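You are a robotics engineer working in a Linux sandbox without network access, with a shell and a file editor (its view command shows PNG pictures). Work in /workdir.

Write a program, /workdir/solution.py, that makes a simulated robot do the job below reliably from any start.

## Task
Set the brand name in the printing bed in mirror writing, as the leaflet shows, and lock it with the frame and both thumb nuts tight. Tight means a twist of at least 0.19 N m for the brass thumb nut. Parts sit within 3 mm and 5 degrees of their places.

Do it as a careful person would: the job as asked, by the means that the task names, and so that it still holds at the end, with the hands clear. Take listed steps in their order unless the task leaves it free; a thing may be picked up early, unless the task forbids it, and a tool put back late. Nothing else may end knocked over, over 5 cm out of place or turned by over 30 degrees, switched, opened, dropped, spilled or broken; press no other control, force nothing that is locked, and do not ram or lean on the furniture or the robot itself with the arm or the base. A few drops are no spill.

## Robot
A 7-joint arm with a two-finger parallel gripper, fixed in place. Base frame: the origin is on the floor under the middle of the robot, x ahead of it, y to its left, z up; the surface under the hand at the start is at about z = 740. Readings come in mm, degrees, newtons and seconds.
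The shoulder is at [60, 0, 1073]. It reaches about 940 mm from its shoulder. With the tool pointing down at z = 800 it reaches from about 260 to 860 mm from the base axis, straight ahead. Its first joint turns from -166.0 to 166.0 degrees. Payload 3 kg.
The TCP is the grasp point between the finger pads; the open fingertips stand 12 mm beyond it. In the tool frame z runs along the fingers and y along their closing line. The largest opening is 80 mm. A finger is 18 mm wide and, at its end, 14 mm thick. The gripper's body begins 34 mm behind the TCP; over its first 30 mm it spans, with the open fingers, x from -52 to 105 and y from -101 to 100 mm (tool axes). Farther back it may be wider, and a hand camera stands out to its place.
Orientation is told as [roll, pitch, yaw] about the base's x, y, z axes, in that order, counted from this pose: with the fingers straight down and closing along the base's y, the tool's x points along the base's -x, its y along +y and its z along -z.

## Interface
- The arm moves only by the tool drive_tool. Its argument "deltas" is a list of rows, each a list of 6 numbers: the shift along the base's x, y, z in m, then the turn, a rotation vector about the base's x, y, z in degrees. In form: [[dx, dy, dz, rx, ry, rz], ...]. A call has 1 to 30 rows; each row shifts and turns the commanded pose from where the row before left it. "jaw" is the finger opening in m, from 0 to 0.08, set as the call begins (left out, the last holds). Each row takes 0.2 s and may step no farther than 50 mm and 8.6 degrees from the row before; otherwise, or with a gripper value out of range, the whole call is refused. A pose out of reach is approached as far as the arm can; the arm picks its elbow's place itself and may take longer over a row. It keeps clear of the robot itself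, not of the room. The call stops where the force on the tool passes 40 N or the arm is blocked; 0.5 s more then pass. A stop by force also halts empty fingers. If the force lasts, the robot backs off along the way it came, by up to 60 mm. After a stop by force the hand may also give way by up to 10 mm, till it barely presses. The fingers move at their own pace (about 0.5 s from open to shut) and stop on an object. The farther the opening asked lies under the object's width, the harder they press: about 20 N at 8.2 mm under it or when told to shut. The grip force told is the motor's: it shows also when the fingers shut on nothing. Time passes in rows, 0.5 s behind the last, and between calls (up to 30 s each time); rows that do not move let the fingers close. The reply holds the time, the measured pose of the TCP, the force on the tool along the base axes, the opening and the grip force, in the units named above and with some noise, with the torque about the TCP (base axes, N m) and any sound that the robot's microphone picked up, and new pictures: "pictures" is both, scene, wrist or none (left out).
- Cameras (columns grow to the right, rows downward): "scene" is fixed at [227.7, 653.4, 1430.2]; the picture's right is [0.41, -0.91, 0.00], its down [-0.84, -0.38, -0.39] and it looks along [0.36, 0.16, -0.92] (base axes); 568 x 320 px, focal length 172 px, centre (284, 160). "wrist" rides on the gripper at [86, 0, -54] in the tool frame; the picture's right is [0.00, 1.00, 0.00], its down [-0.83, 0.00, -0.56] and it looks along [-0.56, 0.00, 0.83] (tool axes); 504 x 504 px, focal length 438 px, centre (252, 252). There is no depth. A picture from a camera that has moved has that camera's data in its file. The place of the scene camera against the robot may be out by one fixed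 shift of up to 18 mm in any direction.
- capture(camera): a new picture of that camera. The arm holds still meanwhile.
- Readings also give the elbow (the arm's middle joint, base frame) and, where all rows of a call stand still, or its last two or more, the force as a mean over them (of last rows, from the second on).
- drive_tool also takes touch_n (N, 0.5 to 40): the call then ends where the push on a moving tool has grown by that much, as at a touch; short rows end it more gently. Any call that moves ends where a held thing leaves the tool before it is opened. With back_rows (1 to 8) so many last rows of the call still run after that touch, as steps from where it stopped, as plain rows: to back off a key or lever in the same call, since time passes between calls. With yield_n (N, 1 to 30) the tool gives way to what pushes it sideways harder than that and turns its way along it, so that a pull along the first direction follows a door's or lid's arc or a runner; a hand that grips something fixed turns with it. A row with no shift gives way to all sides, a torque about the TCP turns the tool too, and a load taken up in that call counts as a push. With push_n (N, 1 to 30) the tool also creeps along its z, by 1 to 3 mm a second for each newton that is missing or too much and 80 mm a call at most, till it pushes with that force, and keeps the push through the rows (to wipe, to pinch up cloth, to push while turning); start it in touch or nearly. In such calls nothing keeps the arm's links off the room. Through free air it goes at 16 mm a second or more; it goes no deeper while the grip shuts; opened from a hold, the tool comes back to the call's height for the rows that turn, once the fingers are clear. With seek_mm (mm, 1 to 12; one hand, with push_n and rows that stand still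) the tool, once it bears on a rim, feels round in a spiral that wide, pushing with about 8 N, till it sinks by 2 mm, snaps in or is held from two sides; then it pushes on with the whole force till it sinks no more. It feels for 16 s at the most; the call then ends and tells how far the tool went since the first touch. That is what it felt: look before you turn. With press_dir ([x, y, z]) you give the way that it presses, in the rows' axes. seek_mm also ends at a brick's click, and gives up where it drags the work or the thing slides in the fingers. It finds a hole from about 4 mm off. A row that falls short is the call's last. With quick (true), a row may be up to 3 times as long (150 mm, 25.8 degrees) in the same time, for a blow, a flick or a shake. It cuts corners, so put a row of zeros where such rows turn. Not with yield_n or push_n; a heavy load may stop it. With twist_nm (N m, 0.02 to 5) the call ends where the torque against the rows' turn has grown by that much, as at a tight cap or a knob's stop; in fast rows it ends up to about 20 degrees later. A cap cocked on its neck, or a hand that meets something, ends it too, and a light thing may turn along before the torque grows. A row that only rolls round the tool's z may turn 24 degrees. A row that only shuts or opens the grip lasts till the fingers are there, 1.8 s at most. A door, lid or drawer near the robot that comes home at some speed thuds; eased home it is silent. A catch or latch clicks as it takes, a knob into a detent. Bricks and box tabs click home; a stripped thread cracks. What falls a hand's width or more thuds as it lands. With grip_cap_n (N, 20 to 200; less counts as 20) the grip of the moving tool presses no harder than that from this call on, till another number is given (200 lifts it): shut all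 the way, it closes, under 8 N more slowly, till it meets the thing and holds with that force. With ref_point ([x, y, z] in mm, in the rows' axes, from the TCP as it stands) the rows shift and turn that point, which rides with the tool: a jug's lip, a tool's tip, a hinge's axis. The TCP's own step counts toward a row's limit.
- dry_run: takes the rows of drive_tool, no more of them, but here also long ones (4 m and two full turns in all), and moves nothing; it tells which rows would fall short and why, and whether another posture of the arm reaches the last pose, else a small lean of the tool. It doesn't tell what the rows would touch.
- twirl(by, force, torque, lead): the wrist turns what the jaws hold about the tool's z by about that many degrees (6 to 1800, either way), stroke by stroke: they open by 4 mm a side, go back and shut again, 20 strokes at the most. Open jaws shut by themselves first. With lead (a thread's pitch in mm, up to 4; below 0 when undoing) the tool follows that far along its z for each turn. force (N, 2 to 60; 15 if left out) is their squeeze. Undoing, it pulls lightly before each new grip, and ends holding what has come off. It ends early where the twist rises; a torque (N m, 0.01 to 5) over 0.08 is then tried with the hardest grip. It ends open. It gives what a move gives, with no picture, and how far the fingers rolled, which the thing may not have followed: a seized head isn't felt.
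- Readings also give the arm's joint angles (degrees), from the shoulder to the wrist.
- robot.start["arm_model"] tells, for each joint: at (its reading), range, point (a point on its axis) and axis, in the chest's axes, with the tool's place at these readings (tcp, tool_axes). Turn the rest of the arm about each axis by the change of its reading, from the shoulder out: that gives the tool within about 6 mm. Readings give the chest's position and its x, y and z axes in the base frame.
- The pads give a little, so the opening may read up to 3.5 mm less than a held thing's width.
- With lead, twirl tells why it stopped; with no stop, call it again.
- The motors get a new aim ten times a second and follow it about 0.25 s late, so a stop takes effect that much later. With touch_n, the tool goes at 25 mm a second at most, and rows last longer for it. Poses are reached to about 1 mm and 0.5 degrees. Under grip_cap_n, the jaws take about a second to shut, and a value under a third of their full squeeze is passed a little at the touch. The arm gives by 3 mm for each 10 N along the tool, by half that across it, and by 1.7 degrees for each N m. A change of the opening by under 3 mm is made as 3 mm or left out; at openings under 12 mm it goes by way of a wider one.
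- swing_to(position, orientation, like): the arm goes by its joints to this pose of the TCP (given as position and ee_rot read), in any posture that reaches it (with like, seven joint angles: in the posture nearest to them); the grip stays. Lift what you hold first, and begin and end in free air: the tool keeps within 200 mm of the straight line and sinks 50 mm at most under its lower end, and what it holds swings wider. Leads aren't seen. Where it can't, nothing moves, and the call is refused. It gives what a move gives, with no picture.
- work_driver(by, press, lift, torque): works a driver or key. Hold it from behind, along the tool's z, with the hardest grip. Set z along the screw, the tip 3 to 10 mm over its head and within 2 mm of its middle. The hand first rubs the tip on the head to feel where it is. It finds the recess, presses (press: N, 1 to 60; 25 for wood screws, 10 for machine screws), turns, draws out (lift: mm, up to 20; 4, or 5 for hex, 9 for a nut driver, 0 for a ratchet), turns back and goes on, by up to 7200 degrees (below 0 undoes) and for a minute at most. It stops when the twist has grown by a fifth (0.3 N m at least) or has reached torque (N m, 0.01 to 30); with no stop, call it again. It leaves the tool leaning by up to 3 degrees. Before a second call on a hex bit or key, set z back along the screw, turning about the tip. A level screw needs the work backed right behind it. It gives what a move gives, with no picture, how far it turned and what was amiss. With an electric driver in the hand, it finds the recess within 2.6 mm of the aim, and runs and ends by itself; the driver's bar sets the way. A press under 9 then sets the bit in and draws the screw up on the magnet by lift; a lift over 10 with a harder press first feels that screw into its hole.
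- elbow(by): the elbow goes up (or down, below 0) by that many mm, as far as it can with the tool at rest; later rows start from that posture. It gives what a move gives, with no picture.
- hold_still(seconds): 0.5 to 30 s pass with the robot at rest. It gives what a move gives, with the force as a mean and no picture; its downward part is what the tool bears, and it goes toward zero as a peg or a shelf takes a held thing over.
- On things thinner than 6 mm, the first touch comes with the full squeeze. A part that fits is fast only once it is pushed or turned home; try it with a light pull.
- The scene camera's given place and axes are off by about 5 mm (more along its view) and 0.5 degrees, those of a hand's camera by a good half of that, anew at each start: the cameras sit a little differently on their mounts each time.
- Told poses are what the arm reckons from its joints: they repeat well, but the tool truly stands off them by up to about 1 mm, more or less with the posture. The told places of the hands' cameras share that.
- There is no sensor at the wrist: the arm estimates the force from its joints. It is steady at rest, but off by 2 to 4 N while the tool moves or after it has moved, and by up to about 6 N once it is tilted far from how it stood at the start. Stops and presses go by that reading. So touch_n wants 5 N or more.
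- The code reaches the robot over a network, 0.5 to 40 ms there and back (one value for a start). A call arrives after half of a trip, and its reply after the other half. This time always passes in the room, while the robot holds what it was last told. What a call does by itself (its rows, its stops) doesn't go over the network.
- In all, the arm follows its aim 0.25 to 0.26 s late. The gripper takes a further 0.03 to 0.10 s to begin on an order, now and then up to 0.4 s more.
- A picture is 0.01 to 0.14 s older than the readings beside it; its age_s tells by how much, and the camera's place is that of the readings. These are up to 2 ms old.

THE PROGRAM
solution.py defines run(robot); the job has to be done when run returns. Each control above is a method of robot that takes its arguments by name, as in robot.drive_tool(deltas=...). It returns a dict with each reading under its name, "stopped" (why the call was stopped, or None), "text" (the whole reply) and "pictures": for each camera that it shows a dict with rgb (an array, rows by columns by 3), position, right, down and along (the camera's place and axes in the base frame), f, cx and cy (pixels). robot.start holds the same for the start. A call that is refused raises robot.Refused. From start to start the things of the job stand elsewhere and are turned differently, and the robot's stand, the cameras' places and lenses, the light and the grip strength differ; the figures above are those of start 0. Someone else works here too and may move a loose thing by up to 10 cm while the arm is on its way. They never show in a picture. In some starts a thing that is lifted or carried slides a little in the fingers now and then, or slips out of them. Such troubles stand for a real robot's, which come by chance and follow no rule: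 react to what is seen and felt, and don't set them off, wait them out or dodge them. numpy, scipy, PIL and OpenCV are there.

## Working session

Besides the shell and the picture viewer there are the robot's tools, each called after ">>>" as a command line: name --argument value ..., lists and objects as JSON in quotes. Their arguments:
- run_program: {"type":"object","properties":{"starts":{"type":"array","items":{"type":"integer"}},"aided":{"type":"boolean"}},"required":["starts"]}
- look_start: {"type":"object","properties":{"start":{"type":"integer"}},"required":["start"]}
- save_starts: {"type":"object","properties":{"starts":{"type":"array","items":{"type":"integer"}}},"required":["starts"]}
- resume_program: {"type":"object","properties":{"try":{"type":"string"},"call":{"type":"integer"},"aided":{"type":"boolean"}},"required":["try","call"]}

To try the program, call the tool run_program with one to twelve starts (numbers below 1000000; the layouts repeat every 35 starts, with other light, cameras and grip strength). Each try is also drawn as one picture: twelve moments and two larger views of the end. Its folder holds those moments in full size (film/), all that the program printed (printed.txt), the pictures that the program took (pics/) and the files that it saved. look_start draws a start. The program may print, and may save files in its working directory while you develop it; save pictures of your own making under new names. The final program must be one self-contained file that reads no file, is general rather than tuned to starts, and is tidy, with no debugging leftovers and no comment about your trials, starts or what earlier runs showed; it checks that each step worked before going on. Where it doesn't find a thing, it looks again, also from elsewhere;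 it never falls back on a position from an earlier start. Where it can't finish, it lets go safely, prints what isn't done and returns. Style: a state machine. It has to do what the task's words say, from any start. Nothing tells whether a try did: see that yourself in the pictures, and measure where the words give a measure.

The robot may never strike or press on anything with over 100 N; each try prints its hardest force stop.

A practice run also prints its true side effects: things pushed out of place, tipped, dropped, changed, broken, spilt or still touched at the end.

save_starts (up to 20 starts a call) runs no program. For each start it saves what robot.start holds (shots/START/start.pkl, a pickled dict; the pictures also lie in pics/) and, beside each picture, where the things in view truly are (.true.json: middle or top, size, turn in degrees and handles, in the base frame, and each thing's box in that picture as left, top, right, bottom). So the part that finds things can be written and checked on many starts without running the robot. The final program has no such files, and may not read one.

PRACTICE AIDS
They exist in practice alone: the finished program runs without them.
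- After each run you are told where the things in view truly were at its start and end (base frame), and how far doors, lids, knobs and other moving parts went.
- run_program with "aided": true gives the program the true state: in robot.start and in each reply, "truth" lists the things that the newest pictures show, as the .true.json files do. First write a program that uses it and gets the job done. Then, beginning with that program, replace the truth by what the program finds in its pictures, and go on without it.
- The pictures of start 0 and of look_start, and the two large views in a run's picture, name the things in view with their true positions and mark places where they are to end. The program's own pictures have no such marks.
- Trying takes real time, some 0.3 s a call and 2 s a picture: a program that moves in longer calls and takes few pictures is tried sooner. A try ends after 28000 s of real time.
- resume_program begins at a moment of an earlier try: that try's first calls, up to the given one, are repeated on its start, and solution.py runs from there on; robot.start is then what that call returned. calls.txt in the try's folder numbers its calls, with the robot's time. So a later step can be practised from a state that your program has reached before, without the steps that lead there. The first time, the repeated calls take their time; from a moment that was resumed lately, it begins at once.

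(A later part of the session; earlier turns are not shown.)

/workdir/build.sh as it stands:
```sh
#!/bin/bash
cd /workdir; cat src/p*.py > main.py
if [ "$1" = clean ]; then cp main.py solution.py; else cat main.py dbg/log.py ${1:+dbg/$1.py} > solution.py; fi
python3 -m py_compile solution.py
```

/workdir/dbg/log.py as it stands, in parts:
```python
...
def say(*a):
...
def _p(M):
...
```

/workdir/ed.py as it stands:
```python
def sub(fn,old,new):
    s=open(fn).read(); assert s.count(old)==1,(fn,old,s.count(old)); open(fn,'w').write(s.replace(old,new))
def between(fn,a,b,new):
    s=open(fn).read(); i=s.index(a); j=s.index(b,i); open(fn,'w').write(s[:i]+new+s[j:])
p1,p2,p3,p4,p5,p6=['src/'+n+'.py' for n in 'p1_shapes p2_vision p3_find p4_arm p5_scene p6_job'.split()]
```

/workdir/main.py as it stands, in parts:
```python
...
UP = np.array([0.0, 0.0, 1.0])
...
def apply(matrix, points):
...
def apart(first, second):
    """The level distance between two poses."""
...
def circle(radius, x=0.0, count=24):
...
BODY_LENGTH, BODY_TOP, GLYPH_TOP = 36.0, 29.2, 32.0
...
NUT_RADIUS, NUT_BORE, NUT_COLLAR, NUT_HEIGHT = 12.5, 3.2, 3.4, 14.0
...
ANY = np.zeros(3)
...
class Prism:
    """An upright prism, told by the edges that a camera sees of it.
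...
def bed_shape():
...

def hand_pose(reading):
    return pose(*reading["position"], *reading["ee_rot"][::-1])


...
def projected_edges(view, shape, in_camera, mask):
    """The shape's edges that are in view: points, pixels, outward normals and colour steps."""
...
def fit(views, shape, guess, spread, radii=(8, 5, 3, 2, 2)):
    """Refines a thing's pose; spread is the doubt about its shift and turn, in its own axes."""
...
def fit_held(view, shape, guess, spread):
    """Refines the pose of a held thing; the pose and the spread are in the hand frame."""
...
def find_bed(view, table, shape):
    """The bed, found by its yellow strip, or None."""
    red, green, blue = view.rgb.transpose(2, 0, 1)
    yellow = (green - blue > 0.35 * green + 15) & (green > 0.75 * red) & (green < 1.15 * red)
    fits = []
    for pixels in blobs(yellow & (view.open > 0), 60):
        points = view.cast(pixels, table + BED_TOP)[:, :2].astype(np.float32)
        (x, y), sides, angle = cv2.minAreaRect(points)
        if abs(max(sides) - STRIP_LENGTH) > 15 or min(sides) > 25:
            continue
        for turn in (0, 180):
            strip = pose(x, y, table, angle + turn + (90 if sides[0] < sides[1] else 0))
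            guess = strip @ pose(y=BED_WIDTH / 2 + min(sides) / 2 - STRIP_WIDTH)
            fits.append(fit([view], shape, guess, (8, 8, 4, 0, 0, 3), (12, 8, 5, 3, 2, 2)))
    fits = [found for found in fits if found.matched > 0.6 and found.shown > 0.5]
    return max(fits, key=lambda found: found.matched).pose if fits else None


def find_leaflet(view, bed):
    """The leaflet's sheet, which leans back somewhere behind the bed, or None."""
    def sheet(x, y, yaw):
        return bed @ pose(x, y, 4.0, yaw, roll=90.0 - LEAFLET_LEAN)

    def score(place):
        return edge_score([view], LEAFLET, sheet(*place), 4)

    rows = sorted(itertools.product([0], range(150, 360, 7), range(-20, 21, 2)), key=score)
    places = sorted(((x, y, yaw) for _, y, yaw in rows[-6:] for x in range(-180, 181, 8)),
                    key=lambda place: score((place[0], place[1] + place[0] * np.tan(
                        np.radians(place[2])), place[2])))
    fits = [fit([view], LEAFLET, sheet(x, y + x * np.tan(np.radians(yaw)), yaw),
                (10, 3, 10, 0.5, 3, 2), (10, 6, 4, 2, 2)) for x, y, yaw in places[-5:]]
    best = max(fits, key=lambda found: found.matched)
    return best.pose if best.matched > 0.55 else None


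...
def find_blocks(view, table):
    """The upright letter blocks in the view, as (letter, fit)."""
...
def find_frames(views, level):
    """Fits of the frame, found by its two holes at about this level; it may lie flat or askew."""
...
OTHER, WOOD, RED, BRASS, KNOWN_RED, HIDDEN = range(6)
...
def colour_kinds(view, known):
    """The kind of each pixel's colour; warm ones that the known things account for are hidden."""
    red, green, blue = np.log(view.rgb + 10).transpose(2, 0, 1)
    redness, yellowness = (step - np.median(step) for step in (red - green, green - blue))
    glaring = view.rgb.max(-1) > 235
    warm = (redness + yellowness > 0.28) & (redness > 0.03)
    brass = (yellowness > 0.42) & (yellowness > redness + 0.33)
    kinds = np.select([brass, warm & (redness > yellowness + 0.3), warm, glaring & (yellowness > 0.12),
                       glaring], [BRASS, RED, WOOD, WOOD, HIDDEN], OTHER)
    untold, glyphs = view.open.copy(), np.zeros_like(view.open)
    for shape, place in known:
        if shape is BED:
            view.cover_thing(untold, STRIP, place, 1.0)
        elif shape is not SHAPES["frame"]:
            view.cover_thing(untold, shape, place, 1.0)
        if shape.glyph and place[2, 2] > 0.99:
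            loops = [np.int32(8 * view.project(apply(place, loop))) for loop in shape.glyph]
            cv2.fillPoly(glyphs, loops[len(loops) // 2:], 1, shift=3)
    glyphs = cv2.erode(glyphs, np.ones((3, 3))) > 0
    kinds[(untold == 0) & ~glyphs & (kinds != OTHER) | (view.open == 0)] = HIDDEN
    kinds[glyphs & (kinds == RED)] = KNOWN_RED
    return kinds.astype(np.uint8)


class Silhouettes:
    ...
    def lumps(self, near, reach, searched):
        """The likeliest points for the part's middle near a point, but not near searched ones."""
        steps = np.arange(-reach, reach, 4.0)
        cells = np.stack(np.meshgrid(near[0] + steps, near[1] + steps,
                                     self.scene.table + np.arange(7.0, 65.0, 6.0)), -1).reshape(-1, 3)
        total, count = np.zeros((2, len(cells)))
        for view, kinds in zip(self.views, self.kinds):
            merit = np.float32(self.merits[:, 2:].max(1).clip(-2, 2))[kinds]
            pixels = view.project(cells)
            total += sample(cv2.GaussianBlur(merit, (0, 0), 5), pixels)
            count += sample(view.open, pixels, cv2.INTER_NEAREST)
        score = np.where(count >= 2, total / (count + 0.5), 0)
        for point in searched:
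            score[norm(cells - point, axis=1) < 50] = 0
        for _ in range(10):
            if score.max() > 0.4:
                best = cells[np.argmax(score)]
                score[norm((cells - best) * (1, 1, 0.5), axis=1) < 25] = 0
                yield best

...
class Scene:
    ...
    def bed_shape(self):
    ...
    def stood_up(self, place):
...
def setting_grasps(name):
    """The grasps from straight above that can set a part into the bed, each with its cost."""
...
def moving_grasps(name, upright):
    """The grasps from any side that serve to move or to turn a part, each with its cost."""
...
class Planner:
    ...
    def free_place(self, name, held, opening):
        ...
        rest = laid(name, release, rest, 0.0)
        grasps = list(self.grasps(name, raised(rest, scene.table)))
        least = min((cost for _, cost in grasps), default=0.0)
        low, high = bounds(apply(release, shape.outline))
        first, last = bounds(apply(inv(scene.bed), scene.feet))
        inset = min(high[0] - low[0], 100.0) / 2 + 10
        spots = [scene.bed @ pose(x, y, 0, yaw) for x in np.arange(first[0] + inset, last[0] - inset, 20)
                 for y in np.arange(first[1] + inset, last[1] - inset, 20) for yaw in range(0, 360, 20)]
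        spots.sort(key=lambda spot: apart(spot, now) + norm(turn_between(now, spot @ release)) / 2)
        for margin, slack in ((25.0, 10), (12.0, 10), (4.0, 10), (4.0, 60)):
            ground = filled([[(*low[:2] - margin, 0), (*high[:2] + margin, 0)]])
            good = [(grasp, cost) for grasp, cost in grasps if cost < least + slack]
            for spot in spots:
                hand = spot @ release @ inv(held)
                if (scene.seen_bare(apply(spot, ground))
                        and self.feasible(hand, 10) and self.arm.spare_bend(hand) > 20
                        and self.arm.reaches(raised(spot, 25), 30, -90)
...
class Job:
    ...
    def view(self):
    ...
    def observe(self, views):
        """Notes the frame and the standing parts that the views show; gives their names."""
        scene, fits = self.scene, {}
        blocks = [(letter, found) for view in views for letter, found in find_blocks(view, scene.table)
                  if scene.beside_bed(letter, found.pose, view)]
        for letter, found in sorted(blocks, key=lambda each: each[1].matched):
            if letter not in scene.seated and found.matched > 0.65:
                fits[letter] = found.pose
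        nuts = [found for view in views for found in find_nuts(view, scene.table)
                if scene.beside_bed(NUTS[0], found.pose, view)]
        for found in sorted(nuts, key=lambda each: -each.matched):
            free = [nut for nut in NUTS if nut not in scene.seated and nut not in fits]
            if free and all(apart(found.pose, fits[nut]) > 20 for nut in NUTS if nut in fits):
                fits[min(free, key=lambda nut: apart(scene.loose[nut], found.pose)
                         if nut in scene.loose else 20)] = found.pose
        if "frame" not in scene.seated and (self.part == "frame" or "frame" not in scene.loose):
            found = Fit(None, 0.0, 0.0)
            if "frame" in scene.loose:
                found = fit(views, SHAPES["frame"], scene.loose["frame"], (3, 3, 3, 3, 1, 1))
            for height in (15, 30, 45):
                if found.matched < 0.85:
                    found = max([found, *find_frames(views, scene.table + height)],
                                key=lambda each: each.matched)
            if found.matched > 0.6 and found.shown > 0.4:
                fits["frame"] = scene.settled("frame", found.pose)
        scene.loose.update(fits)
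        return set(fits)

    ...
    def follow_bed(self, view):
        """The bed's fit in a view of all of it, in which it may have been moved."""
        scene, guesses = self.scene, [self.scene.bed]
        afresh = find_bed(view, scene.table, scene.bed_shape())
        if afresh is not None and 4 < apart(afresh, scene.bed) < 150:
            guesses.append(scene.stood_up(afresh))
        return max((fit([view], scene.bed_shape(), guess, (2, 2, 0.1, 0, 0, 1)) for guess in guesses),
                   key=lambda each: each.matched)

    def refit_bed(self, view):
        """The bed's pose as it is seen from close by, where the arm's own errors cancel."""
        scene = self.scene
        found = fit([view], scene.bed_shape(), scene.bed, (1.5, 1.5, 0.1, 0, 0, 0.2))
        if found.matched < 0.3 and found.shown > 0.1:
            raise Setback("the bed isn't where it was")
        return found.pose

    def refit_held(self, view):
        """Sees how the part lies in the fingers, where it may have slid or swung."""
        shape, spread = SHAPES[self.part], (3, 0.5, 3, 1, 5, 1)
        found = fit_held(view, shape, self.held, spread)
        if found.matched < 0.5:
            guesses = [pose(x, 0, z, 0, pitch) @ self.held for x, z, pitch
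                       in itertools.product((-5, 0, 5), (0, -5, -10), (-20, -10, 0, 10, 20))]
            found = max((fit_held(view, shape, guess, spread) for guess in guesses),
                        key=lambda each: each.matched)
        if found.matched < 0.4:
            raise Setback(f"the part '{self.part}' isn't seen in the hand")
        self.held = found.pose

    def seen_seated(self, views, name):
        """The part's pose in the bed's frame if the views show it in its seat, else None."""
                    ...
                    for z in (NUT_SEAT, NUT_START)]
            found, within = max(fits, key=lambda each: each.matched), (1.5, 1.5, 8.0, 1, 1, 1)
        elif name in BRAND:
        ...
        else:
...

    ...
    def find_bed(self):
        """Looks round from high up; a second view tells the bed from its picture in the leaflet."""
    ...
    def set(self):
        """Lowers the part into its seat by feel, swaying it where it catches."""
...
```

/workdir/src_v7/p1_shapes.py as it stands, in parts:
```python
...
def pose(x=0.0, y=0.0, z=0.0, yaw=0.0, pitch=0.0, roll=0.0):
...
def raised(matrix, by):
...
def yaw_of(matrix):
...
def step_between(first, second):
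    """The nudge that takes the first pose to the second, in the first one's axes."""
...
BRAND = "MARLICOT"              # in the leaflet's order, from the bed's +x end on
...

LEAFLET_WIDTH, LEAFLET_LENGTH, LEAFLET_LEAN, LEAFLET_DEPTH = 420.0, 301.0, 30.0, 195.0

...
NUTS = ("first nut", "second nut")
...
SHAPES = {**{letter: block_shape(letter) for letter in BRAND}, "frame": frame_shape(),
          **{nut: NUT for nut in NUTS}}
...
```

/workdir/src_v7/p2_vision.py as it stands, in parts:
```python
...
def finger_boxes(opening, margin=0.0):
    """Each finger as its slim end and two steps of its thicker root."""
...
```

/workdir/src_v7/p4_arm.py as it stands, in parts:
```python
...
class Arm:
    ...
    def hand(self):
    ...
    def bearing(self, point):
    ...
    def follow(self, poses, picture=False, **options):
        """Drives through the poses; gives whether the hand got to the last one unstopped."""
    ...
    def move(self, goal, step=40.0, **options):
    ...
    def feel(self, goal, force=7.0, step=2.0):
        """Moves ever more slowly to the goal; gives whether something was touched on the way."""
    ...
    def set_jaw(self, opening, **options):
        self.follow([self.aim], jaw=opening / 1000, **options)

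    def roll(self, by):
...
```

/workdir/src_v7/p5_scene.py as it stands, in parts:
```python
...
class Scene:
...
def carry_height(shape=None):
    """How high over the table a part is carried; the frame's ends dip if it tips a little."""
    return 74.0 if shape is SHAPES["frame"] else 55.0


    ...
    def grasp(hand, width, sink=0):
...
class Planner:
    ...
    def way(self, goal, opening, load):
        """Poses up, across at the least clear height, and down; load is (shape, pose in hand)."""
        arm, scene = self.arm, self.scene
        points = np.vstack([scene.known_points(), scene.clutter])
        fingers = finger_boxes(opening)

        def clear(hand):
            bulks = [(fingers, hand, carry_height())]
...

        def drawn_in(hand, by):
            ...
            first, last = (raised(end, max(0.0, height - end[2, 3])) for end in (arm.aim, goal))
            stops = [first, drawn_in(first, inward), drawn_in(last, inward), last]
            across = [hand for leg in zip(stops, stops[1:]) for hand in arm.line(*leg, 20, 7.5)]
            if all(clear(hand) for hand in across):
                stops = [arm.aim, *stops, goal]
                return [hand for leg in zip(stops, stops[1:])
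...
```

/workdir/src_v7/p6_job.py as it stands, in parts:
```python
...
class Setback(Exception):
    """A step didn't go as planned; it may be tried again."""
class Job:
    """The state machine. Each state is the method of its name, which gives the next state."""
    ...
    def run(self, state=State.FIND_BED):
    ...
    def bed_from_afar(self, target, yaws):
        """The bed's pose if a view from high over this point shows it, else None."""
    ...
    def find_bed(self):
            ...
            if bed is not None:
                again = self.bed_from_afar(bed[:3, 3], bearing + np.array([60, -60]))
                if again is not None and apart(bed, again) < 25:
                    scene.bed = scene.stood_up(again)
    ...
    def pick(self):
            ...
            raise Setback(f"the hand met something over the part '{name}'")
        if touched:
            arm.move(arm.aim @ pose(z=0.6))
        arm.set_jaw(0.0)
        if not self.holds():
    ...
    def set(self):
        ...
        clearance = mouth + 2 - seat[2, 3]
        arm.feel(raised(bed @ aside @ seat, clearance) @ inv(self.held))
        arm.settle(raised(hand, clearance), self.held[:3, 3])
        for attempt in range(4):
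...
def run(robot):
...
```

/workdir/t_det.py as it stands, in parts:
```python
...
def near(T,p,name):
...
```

View /workdir/v/a.png

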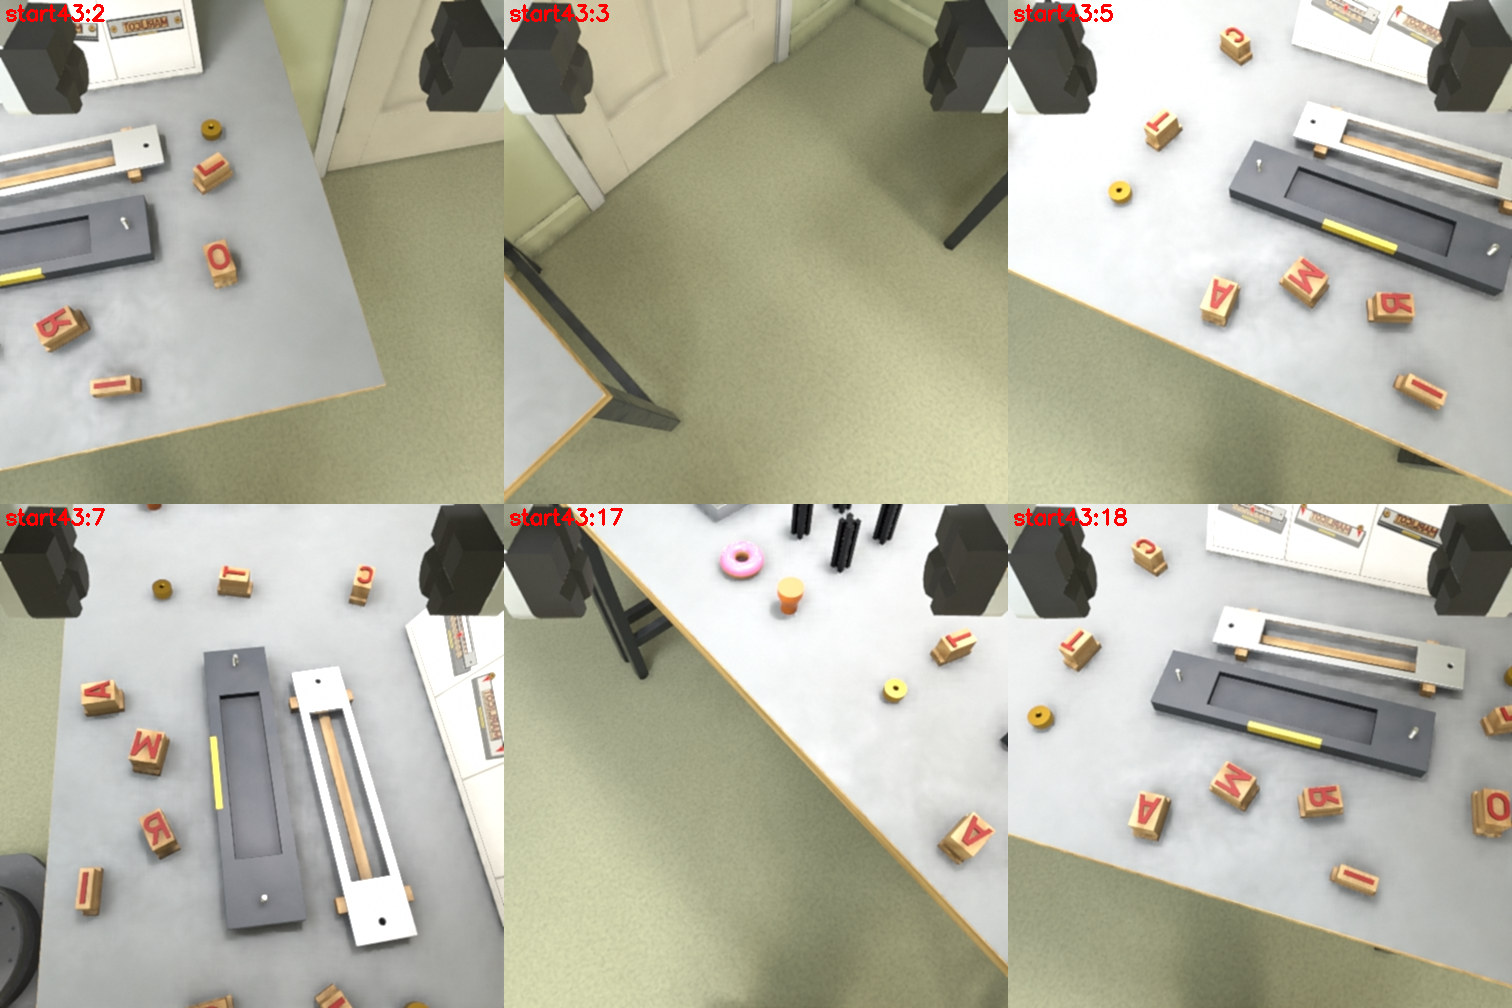

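```bash
cd /workdir; cat > t_first.py <<'E'
import glob,re
n=0
for f in sorted(glob.glob('runs/02[3-9]*/say.txt')+glob.glob('runs/03*/say.txt')):
    L=open(f).read().split('\n')
    for i,l in enumerate(L):
        m=re.match(r'\[(\d+)\] SET (.*) t=',l)
        if not m: continue
        seg=[]
        for x in L[i+1:]:
            if re.match(r'\[\d+\] [A-Z]',x): nxt=x; break
            seg.append(x)
        h=[x for x in seg if ' held (' in x]
        if not h: continue
        n+=1
        c=int(re.match(r'\[(\d+)',h[0])[1]); z=float(h[0].split('(')[1].split()[2]); ang=h[0].split('|')[1].split()[:2]
        first=any(x.startswith(f'[{c+1}]') and 'stop:' in x for x in seg)
        nominal={'frame':-12.3,'first nut':-14,'second nut':-14}.get(m[2],-26.5)
        if first or z<nominal-2.5 or max(abs(float(a)) for a in ang)>2.5: print(f.split('/')[1],c,m[2],'dz %.1f'%(z-nominal),ang,'FIRST TOUCH' if first else '',sum('jiggle' in x for x in seg),nxt[:22])
print(n)
E
python3 t_first.py
```

```text
023_start25 173 T dz -3.1 ['-0.3', '1.8']  0 [182] INSPECT T t=428
023_start7 160 O dz -2.8 ['0.1', '0.9']  0 [166] INSPECT O t=406
026_start1 47 A dz -8.5 ['-0.1', '1.6']  0 [60] INSPECT A t=137
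026_start1 107 I dz -3.8 ['0.0', '1.5']  0 [113] INSPECT I t=252
026_start1 168 T dz -3.9 ['-0.4', '2.9']  0 [177] INSPECT T t=403
026_start15 221 T dz -1.7 ['-0.2', '3.1']  0 [234] INSPECT T t=608
026_start27 109 I dz -3.6 ['-0.0', '-1.3']  0 [117] INSPECT I t=258
027_start23 414 frame dz -4.1 ['0.4', '-3.8']  0 [427] INSPECT frame t=
027_start25 93 L dz -3.6 ['-0.2', '1.8']  0 [101] INSPECT L t=237
027_start28 76 R dz -11.4 ['-0.5', '2.0']  0 [89] INSPECT R t=192
027_start28 98 L dz -3.3 ['0.2', '3.6']  0 [105] INSPECT L t=232
027_start28 270 T dz -2.0 ['-0.1', '2.9']  1 [278] INSPECT T t=737
028_start18 79 A dz -3.6 ['-0.4', '1.2']  0 [92] INSPECT A t=234
028_start21 199 O dz -3.5 ['-0.2', '1.3']  0 [205] INSPECT O t=472
028_start23 124 R dz -8.0 ['-0.1', '1.2']  0 [131] INSPECT R t=334
028_start31 434 I dz 0.6 ['0.1', '-0.5'] FIRST TOUCH 3 [450] RECOVER I t=1206
028_start31 479 I dz 0.2 ['0.1', '-0.4'] FIRST TOUCH 3 [495] RECOVER I t=1304
028_start31 527 I dz 0.1 ['-0.0', '-0.6'] FIRST TOUCH 2 [544] INSPECT I t=1413
028_start7 183 O dz -11.6 ['0.4', '0.9']  0 [193] INSPECT O t=462
028_start7 253 frame dz 0.4 ['-0.8', '0.0'] FIRST TOUCH 0 [263] RECOVER frame t=
029_start11 145 O dz -11.0 ['0.5', '0.2']  0 [153] INSPECT O t=352
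029_start12 104 A dz -2.7 ['-0.2', '1.1']  0 [110] INSPECT A t=289
029_start13 252 O dz -3.9 ['0.2', '-1.0']  0 [260] INSPECT O t=667
029_start2 74 R dz -10.3 ['0.7', '0.8'] FIRST TOUCH 0 [80] INSPECT R t=191
029_start31 130 L dz -11.0 ['0.4', '0.9']  0 [139] INSPECT L t=356
030_start57 248 frame dz -3.2 ['0.3', '-3.9']  1 [261] INSPECT frame t=
030_start58 128 R dz -7.7 ['0.1', '4.4']  0 [141] INSPECT R t=353
030_start62 66 A dz -4.8 ['-0.0', '1.7']  0 [74] INSPECT A t=196
030_start62 124 I dz -4.8 ['-0.1', '-2.4']  0 [134] INSPECT I t=320
030_start62 165 O dz -10.2 ['0.0', '3.5'] FIRST TOUCH 3 [181] RECOVER O t=418
030_start65 175 O dz -4.3 ['0.1', '-1.7']  0 [188] INSPECT O t=419
030_start65 197 T dz -3.7 ['-0.3', '2.1']  0 [207] INSPECT T t=458
030_start68 33 M dz -4.8 ['-0.2', '0.8']  0 [45] INSPECT M t=108
030_start68 193 T dz -3.7 ['-0.3', '2.0']  0 [199] INSPECT T t=463
707
```

```bash
cd /workdir; cat > /tmp/e3.py <<'E'
from ed import *
sub(p6,'''                again = self.bed_from_afar(bed[:3, 3], bearing + np.array([60, -60]))
''','''                again = self.bed_from_afar(bed[:3, 3], [yaw_of(bed) + 90, bearing])
''')
sub(p5,'''            stops = [first, drawn_in(first, inward), drawn_in(last, inward), last]
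''','''            stops = [first, drawn_in(first, inward), drawn_in(last, inward), last]
            if abs(sweep) > 90:
                stops.insert(2, shoulder @ pose(yaw=sweep / 2) @ inv(shoulder) @ stops[1])
''')
sub(p5,'''        fingers = finger_boxes(opening)

        def clear''','''        fingers, shoulder = finger_boxes(opening), pose(*arm.shoulder)
        sweep = arm.bearing(goal[:3, 3]) - arm.bearing(arm.aim[:3, 3])

        def clear''')
sub(p5,'''        """Poses up, across at the least clear height, and down; load is (shape, pose in hand)."""
''','''        """Poses up, round the robot at the least clear height, and down; or None.

        The load lists what the hand holds, as (shape, pose in the hand frame).
        """
''')
sub(p5,'return 74.0 if shape is SHAPES["frame"] else 55.0','return 74.0 if shape is SHAPES["frame"] else 60.0')
sub(p6,'''        arm.feel(raised(bed @ aside @ seat, clearance) @ inv(self.held))
''','''        if arm.feel(raised(bed @ aside @ seat, clearance) @ inv(self.held)):
            raise Setback(f"the part '{name}' met something over its seat")
''')
sub(p6,'''        if touched:
            arm.move(arm.aim @ pose(z=0.6))
''','''        if touched or grasp.sink:
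            arm.move(arm.aim @ pose(z=step_between(arm.aim, arm.hand)[2] + 0.6))
''')
sub(p4,'''        self.follow([self.aim], jaw=opening / 1000, **options)
''','''        """Opens or shuts the fingers, and once more if a jolt has halted them."""
        any(self.follow([self.aim], jaw=opening / 1000, **options) for _ in range(2))
''')
E
python3 /tmp/e3.py; ./build.sh; awk 'length>100 {print FILENAME":"FNR": "$0}' src/*.py
```

```text
src/p1_shapes.py:300:         return [Prism(circle(NUT_RADIUS, count=36), bottom, top, 1.0, rim=ANY, crease=ANY, base=ANY),
src/p2_vision.py:191:         _, pixels, normals, steps, _ = projected_edges(view, shape, inv(view.eye) @ guess, view.open)
src/p3_find.py:171:     kinds = np.select([brass, warm & (redness > yellowness + 0.3), warm, glaring & (yellowness > 0.12),
src/p3_find.py:207:                                      self.scene.table + np.arange(7.0, 65.0, 6.0)), -1).reshape(-1, 3)
src/p3_find.py:239:             zones = cv2.polylines(np.zeros((high - low)[::-1], np.uint8), hulls, True, 1, 9, shift=3)
src/p3_find.py:247:         sunk = max(0.0, np.minimum(bulk - self.fixed[:, 0], self.fixed[:, 1] - bulk).min(2).max() - 0.5)
src/p4_arm.py:54:         cosine = (length ** 2 + self.forearm ** 2 - self.upper_arm ** 2) / (2 * length * self.forearm)
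src/p5_scene.py:23:     return min(norm(np.maximum(np.maximum(low - local, local - high), 0), axis=1).min(initial=enough)
src/p5_scene.py:95:         top, eye = apply(inv(self.bed), [apply(place, SHAPES[name].boxes[-1][1] * UP), view.eye[:3, 3]])
src/p5_scene.py:233:                 ([pose(yaw=90), pose(yaw=270)], [(BODY_LENGTH / 2, 0, BODY_TOP, 2 * half)], (10, 20)),
src/p5_scene.py:323:         for grasp, cost in [*moving_grasps(name, upright), *(setting_grasps(name) if upright else ())]:
src/p5_scene.py:370:         spots = [scene.bed @ pose(x, y, 0, yaw) for x in np.arange(first[0] + inset, last[0] - inset, 20)
src/p5_scene.py:371:                  for y in np.arange(first[1] + inset, last[1] - inset, 20) for yaw in range(0, 360, 20)]
src/p6_job.py:109:         blocks = [(letter, found) for view in views for letter, found in find_blocks(view, scene.table)
src/p6_job.py:155:         return max((fit([view], scene.bed_shape(), guess, (2, 2, 0.1, 0, 0, 1)) for guess in guesses),
```

```bash
cd /workdir; cat > /tmp/e4.py <<'E'
from ed import *
sub(p1,'''        return [Prism(circle(NUT_RADIUS, count=36), bottom, top, 1.0, rim=ANY, crease=ANY, base=ANY),
''','''        return [Prism(circle(NUT_RADIUS, count=36), bottom, top, 1.0,
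                      rim=ANY, crease=ANY, base=ANY),
''')
sub(p2,'''        _, pixels, normals, steps, _ = projected_edges(view, shape, inv(view.eye) @ guess, view.open)
''','''        in_camera = inv(view.eye) @ guess
        _, pixels, normals, steps, _ = projected_edges(view, shape, in_camera, view.open)
''')
between(p3,'    kinds = np.select([brass','    untold, glyphs =','''    wood = warm | glaring & (yellowness > 0.12)
    kinds = np.select([brass, warm & (redness > yellowness + 0.3), wood, glaring],
                      [BRASS, RED, WOOD, HIDDEN], OTHER)
''')
between(p3,'        steps = np.arange(-reach, reach, 4.0)','        total, count =','''        steps, levels = np.arange(-reach, reach, 4.0), self.scene.table + np.arange(7.0, 65.0, 6.0)
        cells = np.stack(np.meshgrid(near[0] + steps, near[1] + steps, levels), -1).reshape(-1, 3)
''')
sub(p3,'''            zones = cv2.polylines(np.zeros((high - low)[::-1], np.uint8), hulls, True, 1, 9, shift=3)
''','''            zones = np.zeros((high - low)[::-1], np.uint8)
            cv2.polylines(zones, hulls, True, 1, 9, shift=3)
''')
sub(p3,'''        sunk = max(0.0, np.minimum(bulk - self.fixed[:, 0], self.fixed[:, 1] - bulk).min(2).max() - 0.5)
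        return merit / sum(areas) - 0.03 * sunk if''','''        sunk = np.minimum(bulk - self.fixed[:, 0], self.fixed[:, 1] - bulk).min(2).max()
        return merit / sum(areas) - 0.03 * max(0.0, sunk - 0.5) if''')
sub(p4,'''        cosine = (length ** 2 + self.forearm ** 2 - self.upper_arm ** 2) / (2 * length * self.forearm)
''','''        cosine = (length + (self.forearm ** 2 - self.upper_arm ** 2) / length) / (2 * self.forearm)
''')
sub(p5,'''    return min(norm(np.maximum(np.maximum(low - local, local - high), 0), axis=1).min(initial=enough)
''','''    return min(norm(local - np.clip(local, low, high), axis=1).min(initial=enough)
''')
sub(p5,'''        top, eye = apply(inv(self.bed), [apply(place, SHAPES[name].boxes[-1][1] * UP), view.eye[:3, 3]])
''','''        top = apply(inv(self.bed) @ place, SHAPES[name].boxes[-1][1] * UP)
        eye = apply(inv(self.bed), view.eye[:3, 3])
''')
sub(p5,'''                ([pose(yaw=90), pose(yaw=270)], [(BODY_LENGTH / 2, 0, BODY_TOP, 2 * half)], (10, 20)),
''','''                ([pose(yaw=90), pose(yaw=270)],
                 [(BODY_LENGTH / 2, 0, BODY_TOP, 2 * half)], (10, 20)),
''')
sub(p5,'''        for grasp, cost in [*moving_grasps(name, upright), *(setting_grasps(name) if upright else ())]:
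''','''        options = [*moving_grasps(name, upright), *(setting_grasps(name) if upright else ())]
        for grasp, cost in options:
''')
between(p5,'        spots = [scene.bed @ pose(x, y, 0, yaw) for x','        spots.sort(','''        xs, ys = (np.arange(first[axis] + inset, last[axis] - inset, 20) for axis in (0, 1))
        spots = [scene.bed @ pose(x, y, 0, yaw)
                 for x, y, yaw in itertools.product(xs, ys, range(0, 360, 20))]
''')
sub(p6,'''        blocks = [(letter, found) for view in views for letter, found in find_blocks(view, scene.table)
''','''        blocks = [(letter, found) for view in views
                  for letter, found in find_blocks(view, scene.table)
''')
between(p6,'        scene, guesses = self.scene, [self.scene.bed]','    def refit_bed(','''        scene, shape, guesses = self.scene, self.scene.bed_shape(), [self.scene.bed]
        afresh = find_bed(view, scene.table, shape)
        if afresh is not None and 4 < apart(afresh, scene.bed) < 150:
            guesses.append(scene.stood_up(afresh))
        return best_of(fit([view], shape, guess, (2, 2, 0.1, 0, 0, 1)) for guess in guesses)

''')
sub(p2,'''def hand_pose(reading):
''','''def best_of(fits):
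    return max(fits, key=lambda found: found.matched)


def hand_pose(reading):
''')
sub(p3,'return max(fits, key=lambda found: found.matched).pose if fits else None','return best_of(fits).pose if fits else None')
sub(p3,'    best = max(fits, key=lambda found: found.matched)\n','    best = best_of(fits)\n')
sub(p6,'''                    found = max([found, *find_frames(views, scene.table + height)],
                                key=lambda each: each.matched)
''','''                    found = best_of([found, *find_frames(views, scene.table + height)])
''')
sub(p6,'''            found = max((fit_held(view, shape, guess, spread) for guess in guesses),
                        key=lambda each: each.matched)
''','''            found = best_of(fit_held(view, shape, guess, spread) for guess in guesses)
''')
sub(p6,'found, within = max(fits, key=lambda each: each.matched), (1.5','found, within = best_of(fits), (1.5')
E
python3 /tmp/e4.py; ./build.sh; awk 'length>100 {print FILENAME":"FNR": "$0}' src/*.py; python3 - <<'E'
import ast,re
s=open('/workdir/main.py').read(); t=ast.parse(s)
names=[]
for n in ast.walk(t):
    if isinstance(n,(ast.FunctionDef,ast.ClassDef)): names.append(n.name)
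for n in t.body:
    if isinstance(n,ast.Assign):
        for x in ast.walk(n.targets[0]):
            if isinstance(x,ast.Name): names.append(x.id)
print([n for n in set(names) if len(re.findall(r'\b'+n+r'\b',s))<2])
print([a for a in set(re.findall(r'self\.(\w+)',s)) if len(re.findall(r'\.'+a+r'\b',s))<2 and 'def '+a not in s])
for f in ast.walk(t):
    if isinstance(f,ast.FunctionDef):
        st={x.id for x in ast.walk(f) if isinstance(x,ast.Name) and isinstance(x.ctx,ast.Store)}|{a.arg for a in f.args.args}
        ld={x.id for x in ast.walk(f) if isinstance(x,ast.Name) and isinstance(x.ctx,ast.Load)}
        if st-ld-{'_'}: print(f.name,st-ld-{'_'})
E
OMP_NUM_THREADS=1 python3 t_sil3.py 029_start13:630 029_start23:596 030_start58:70; cat t_plan.py | head -30
```

```text
['choose', 'LEAFLET_DEPTH', 'inspect', 'give_up', 'withdraw', 'search', 'recover', 'pick', 'survey', 'locate', 'tighten']
['MOST_BEARING', 'LEVELS']
carve {'over'}
029_start13:630 second                                      | like 0.80 tilt  89 err   1.1 dtilt   -1              | [-135 -104   13] t90 [130   0  34] t0 23s
029_start23:596 second                                      | like 0.66 tilt  94 err   1.1 dtilt    4              | [-135  -19   39] t90 [130   0  33] t0 33s
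030_start58:70 A                                           | like 0.89 tilt  89 err   1.6 dtilt   -1              | [-280  -45   12] t90 2s
from data import *
import time,sys
def desc(g):
    r=Rotation.from_matrix(g.hand[:3,:3]).as_euler('xyz',degrees=True)
    return f"{'SET' if g.sets else 'shift'} w{g.width:.0f} o{g.opening:.0f} xyz{g.hand[0,3]:.0f},{g.hand[1,3]:.0f},{g.hand[2,3]:.0f} rpy{r[0]:.0f},{r[1]:.0f},{r[2]:.0f}"
if __name__=='__main__':
  for run in [r for r in SURVEYS if len(sys.argv)<2 or r.split('start')[1] in sys.argv[1:]]:
    d=survey(run); sc=scene_of(d); pl=Planner(d['arm'],sc); out=[]; t0=time.time()
    for n in [*BRAND,'frame',*NUTS]:
        P=sc.loose[n]; g,c=pl.best_grasp(n,P,pl.grasps(n,P))
        if not g: out.append(f'{n}:NONE')
        elif c>8 or not g.sets:
                o=f'{n}:{c:.0f} {desc(g)}'
                if not g.sets:
                    d['arm'].aim=raised(P@g.hand,60); t=time.time()
                    F=pl.free_place(n,inv(squared(n,g.hand)),g.opening)
                    o+=' -> '+('NOWHERE' if F is None else f'{apart(F[0],P):.0f}mm {wrap(yaw_of(F[0])-yaw_of(P)):.0f}deg tilt{tilt_of(F[0]):.0f}')+f' {time.time()-t:.1f}s'
                out.append(o)
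        sc.take(n); sc.seat(n)
    print(run[4:],f'{time.time()-t0:.0f}s',' | '.join(out),flush=True)
```

```bash
cd /workdir; python3 - <<'E'
from ed import *
sub(p1,'LEAFLET_WIDTH, LEAFLET_LENGTH, LEAFLET_LEAN, LEAFLET_DEPTH = 420.0, 301.0, 30.0, 195.0','LEAFLET_WIDTH, LEAFLET_LENGTH, LEAFLET_LEAN = 420.0, 301.0, 30.0')
E
cat > dbg/moved.py <<'E'


# harness: the program's idea of the bed is put out, as if the bed had been moved; plus two drops
def experiment(robot):
    rng=np.random.default_rng(int(robot.start['pictures']['wrist']['rgb'].sum())%100000)
    moves={str(rng.choice(list(BRAND))),str(rng.choice(['frame',*NUTS]))}
    todo={str(rng.choice(list(BRAND))),str(rng.choice(['frame',*NUTS]))}
    say('MOVES',sorted(moves),'DROPS',sorted(todo))
    st=Job.set
    def set_(self):
        if self.part in moves:
            moves.discard(self.part); a=rng.uniform(0,6.283); d=rng.uniform(15,90)
            off=pose(d*np.cos(a),0.5*d*np.sin(a),0,rng.uniform(-7,7)); self.scene.bed=self.scene.bed@off; say('  MOVED bed',_p(off))
        return st(self)
    Job.set=set_
    tr=Job.travel
    def travel(self,goal,**o):
        if self.held is not None and self.part in todo and o.get('picture'):
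            todo.discard(self.part)
            way=self.planner.way(goal,self.arm.opening,[(SHAPES[self.part],self.held)])
            k=int(rng.integers(len(way)))
            self.arm.follow(way[:k+1]); self.arm.set_jaw(self.arm.opening+rng.uniform(2,8)); self.arm.set_jaw(0.0)
            say('  DROPPED',self.part,'at',_p(inv(self.scene.bed)@self.arm.hand@self.held))
            raise Setback('dropped on purpose')
        return tr(self,goal,**o)
    Job.travel=travel
    Job(robot).run()
E
./build.sh moved
```

```text
(no output)
```

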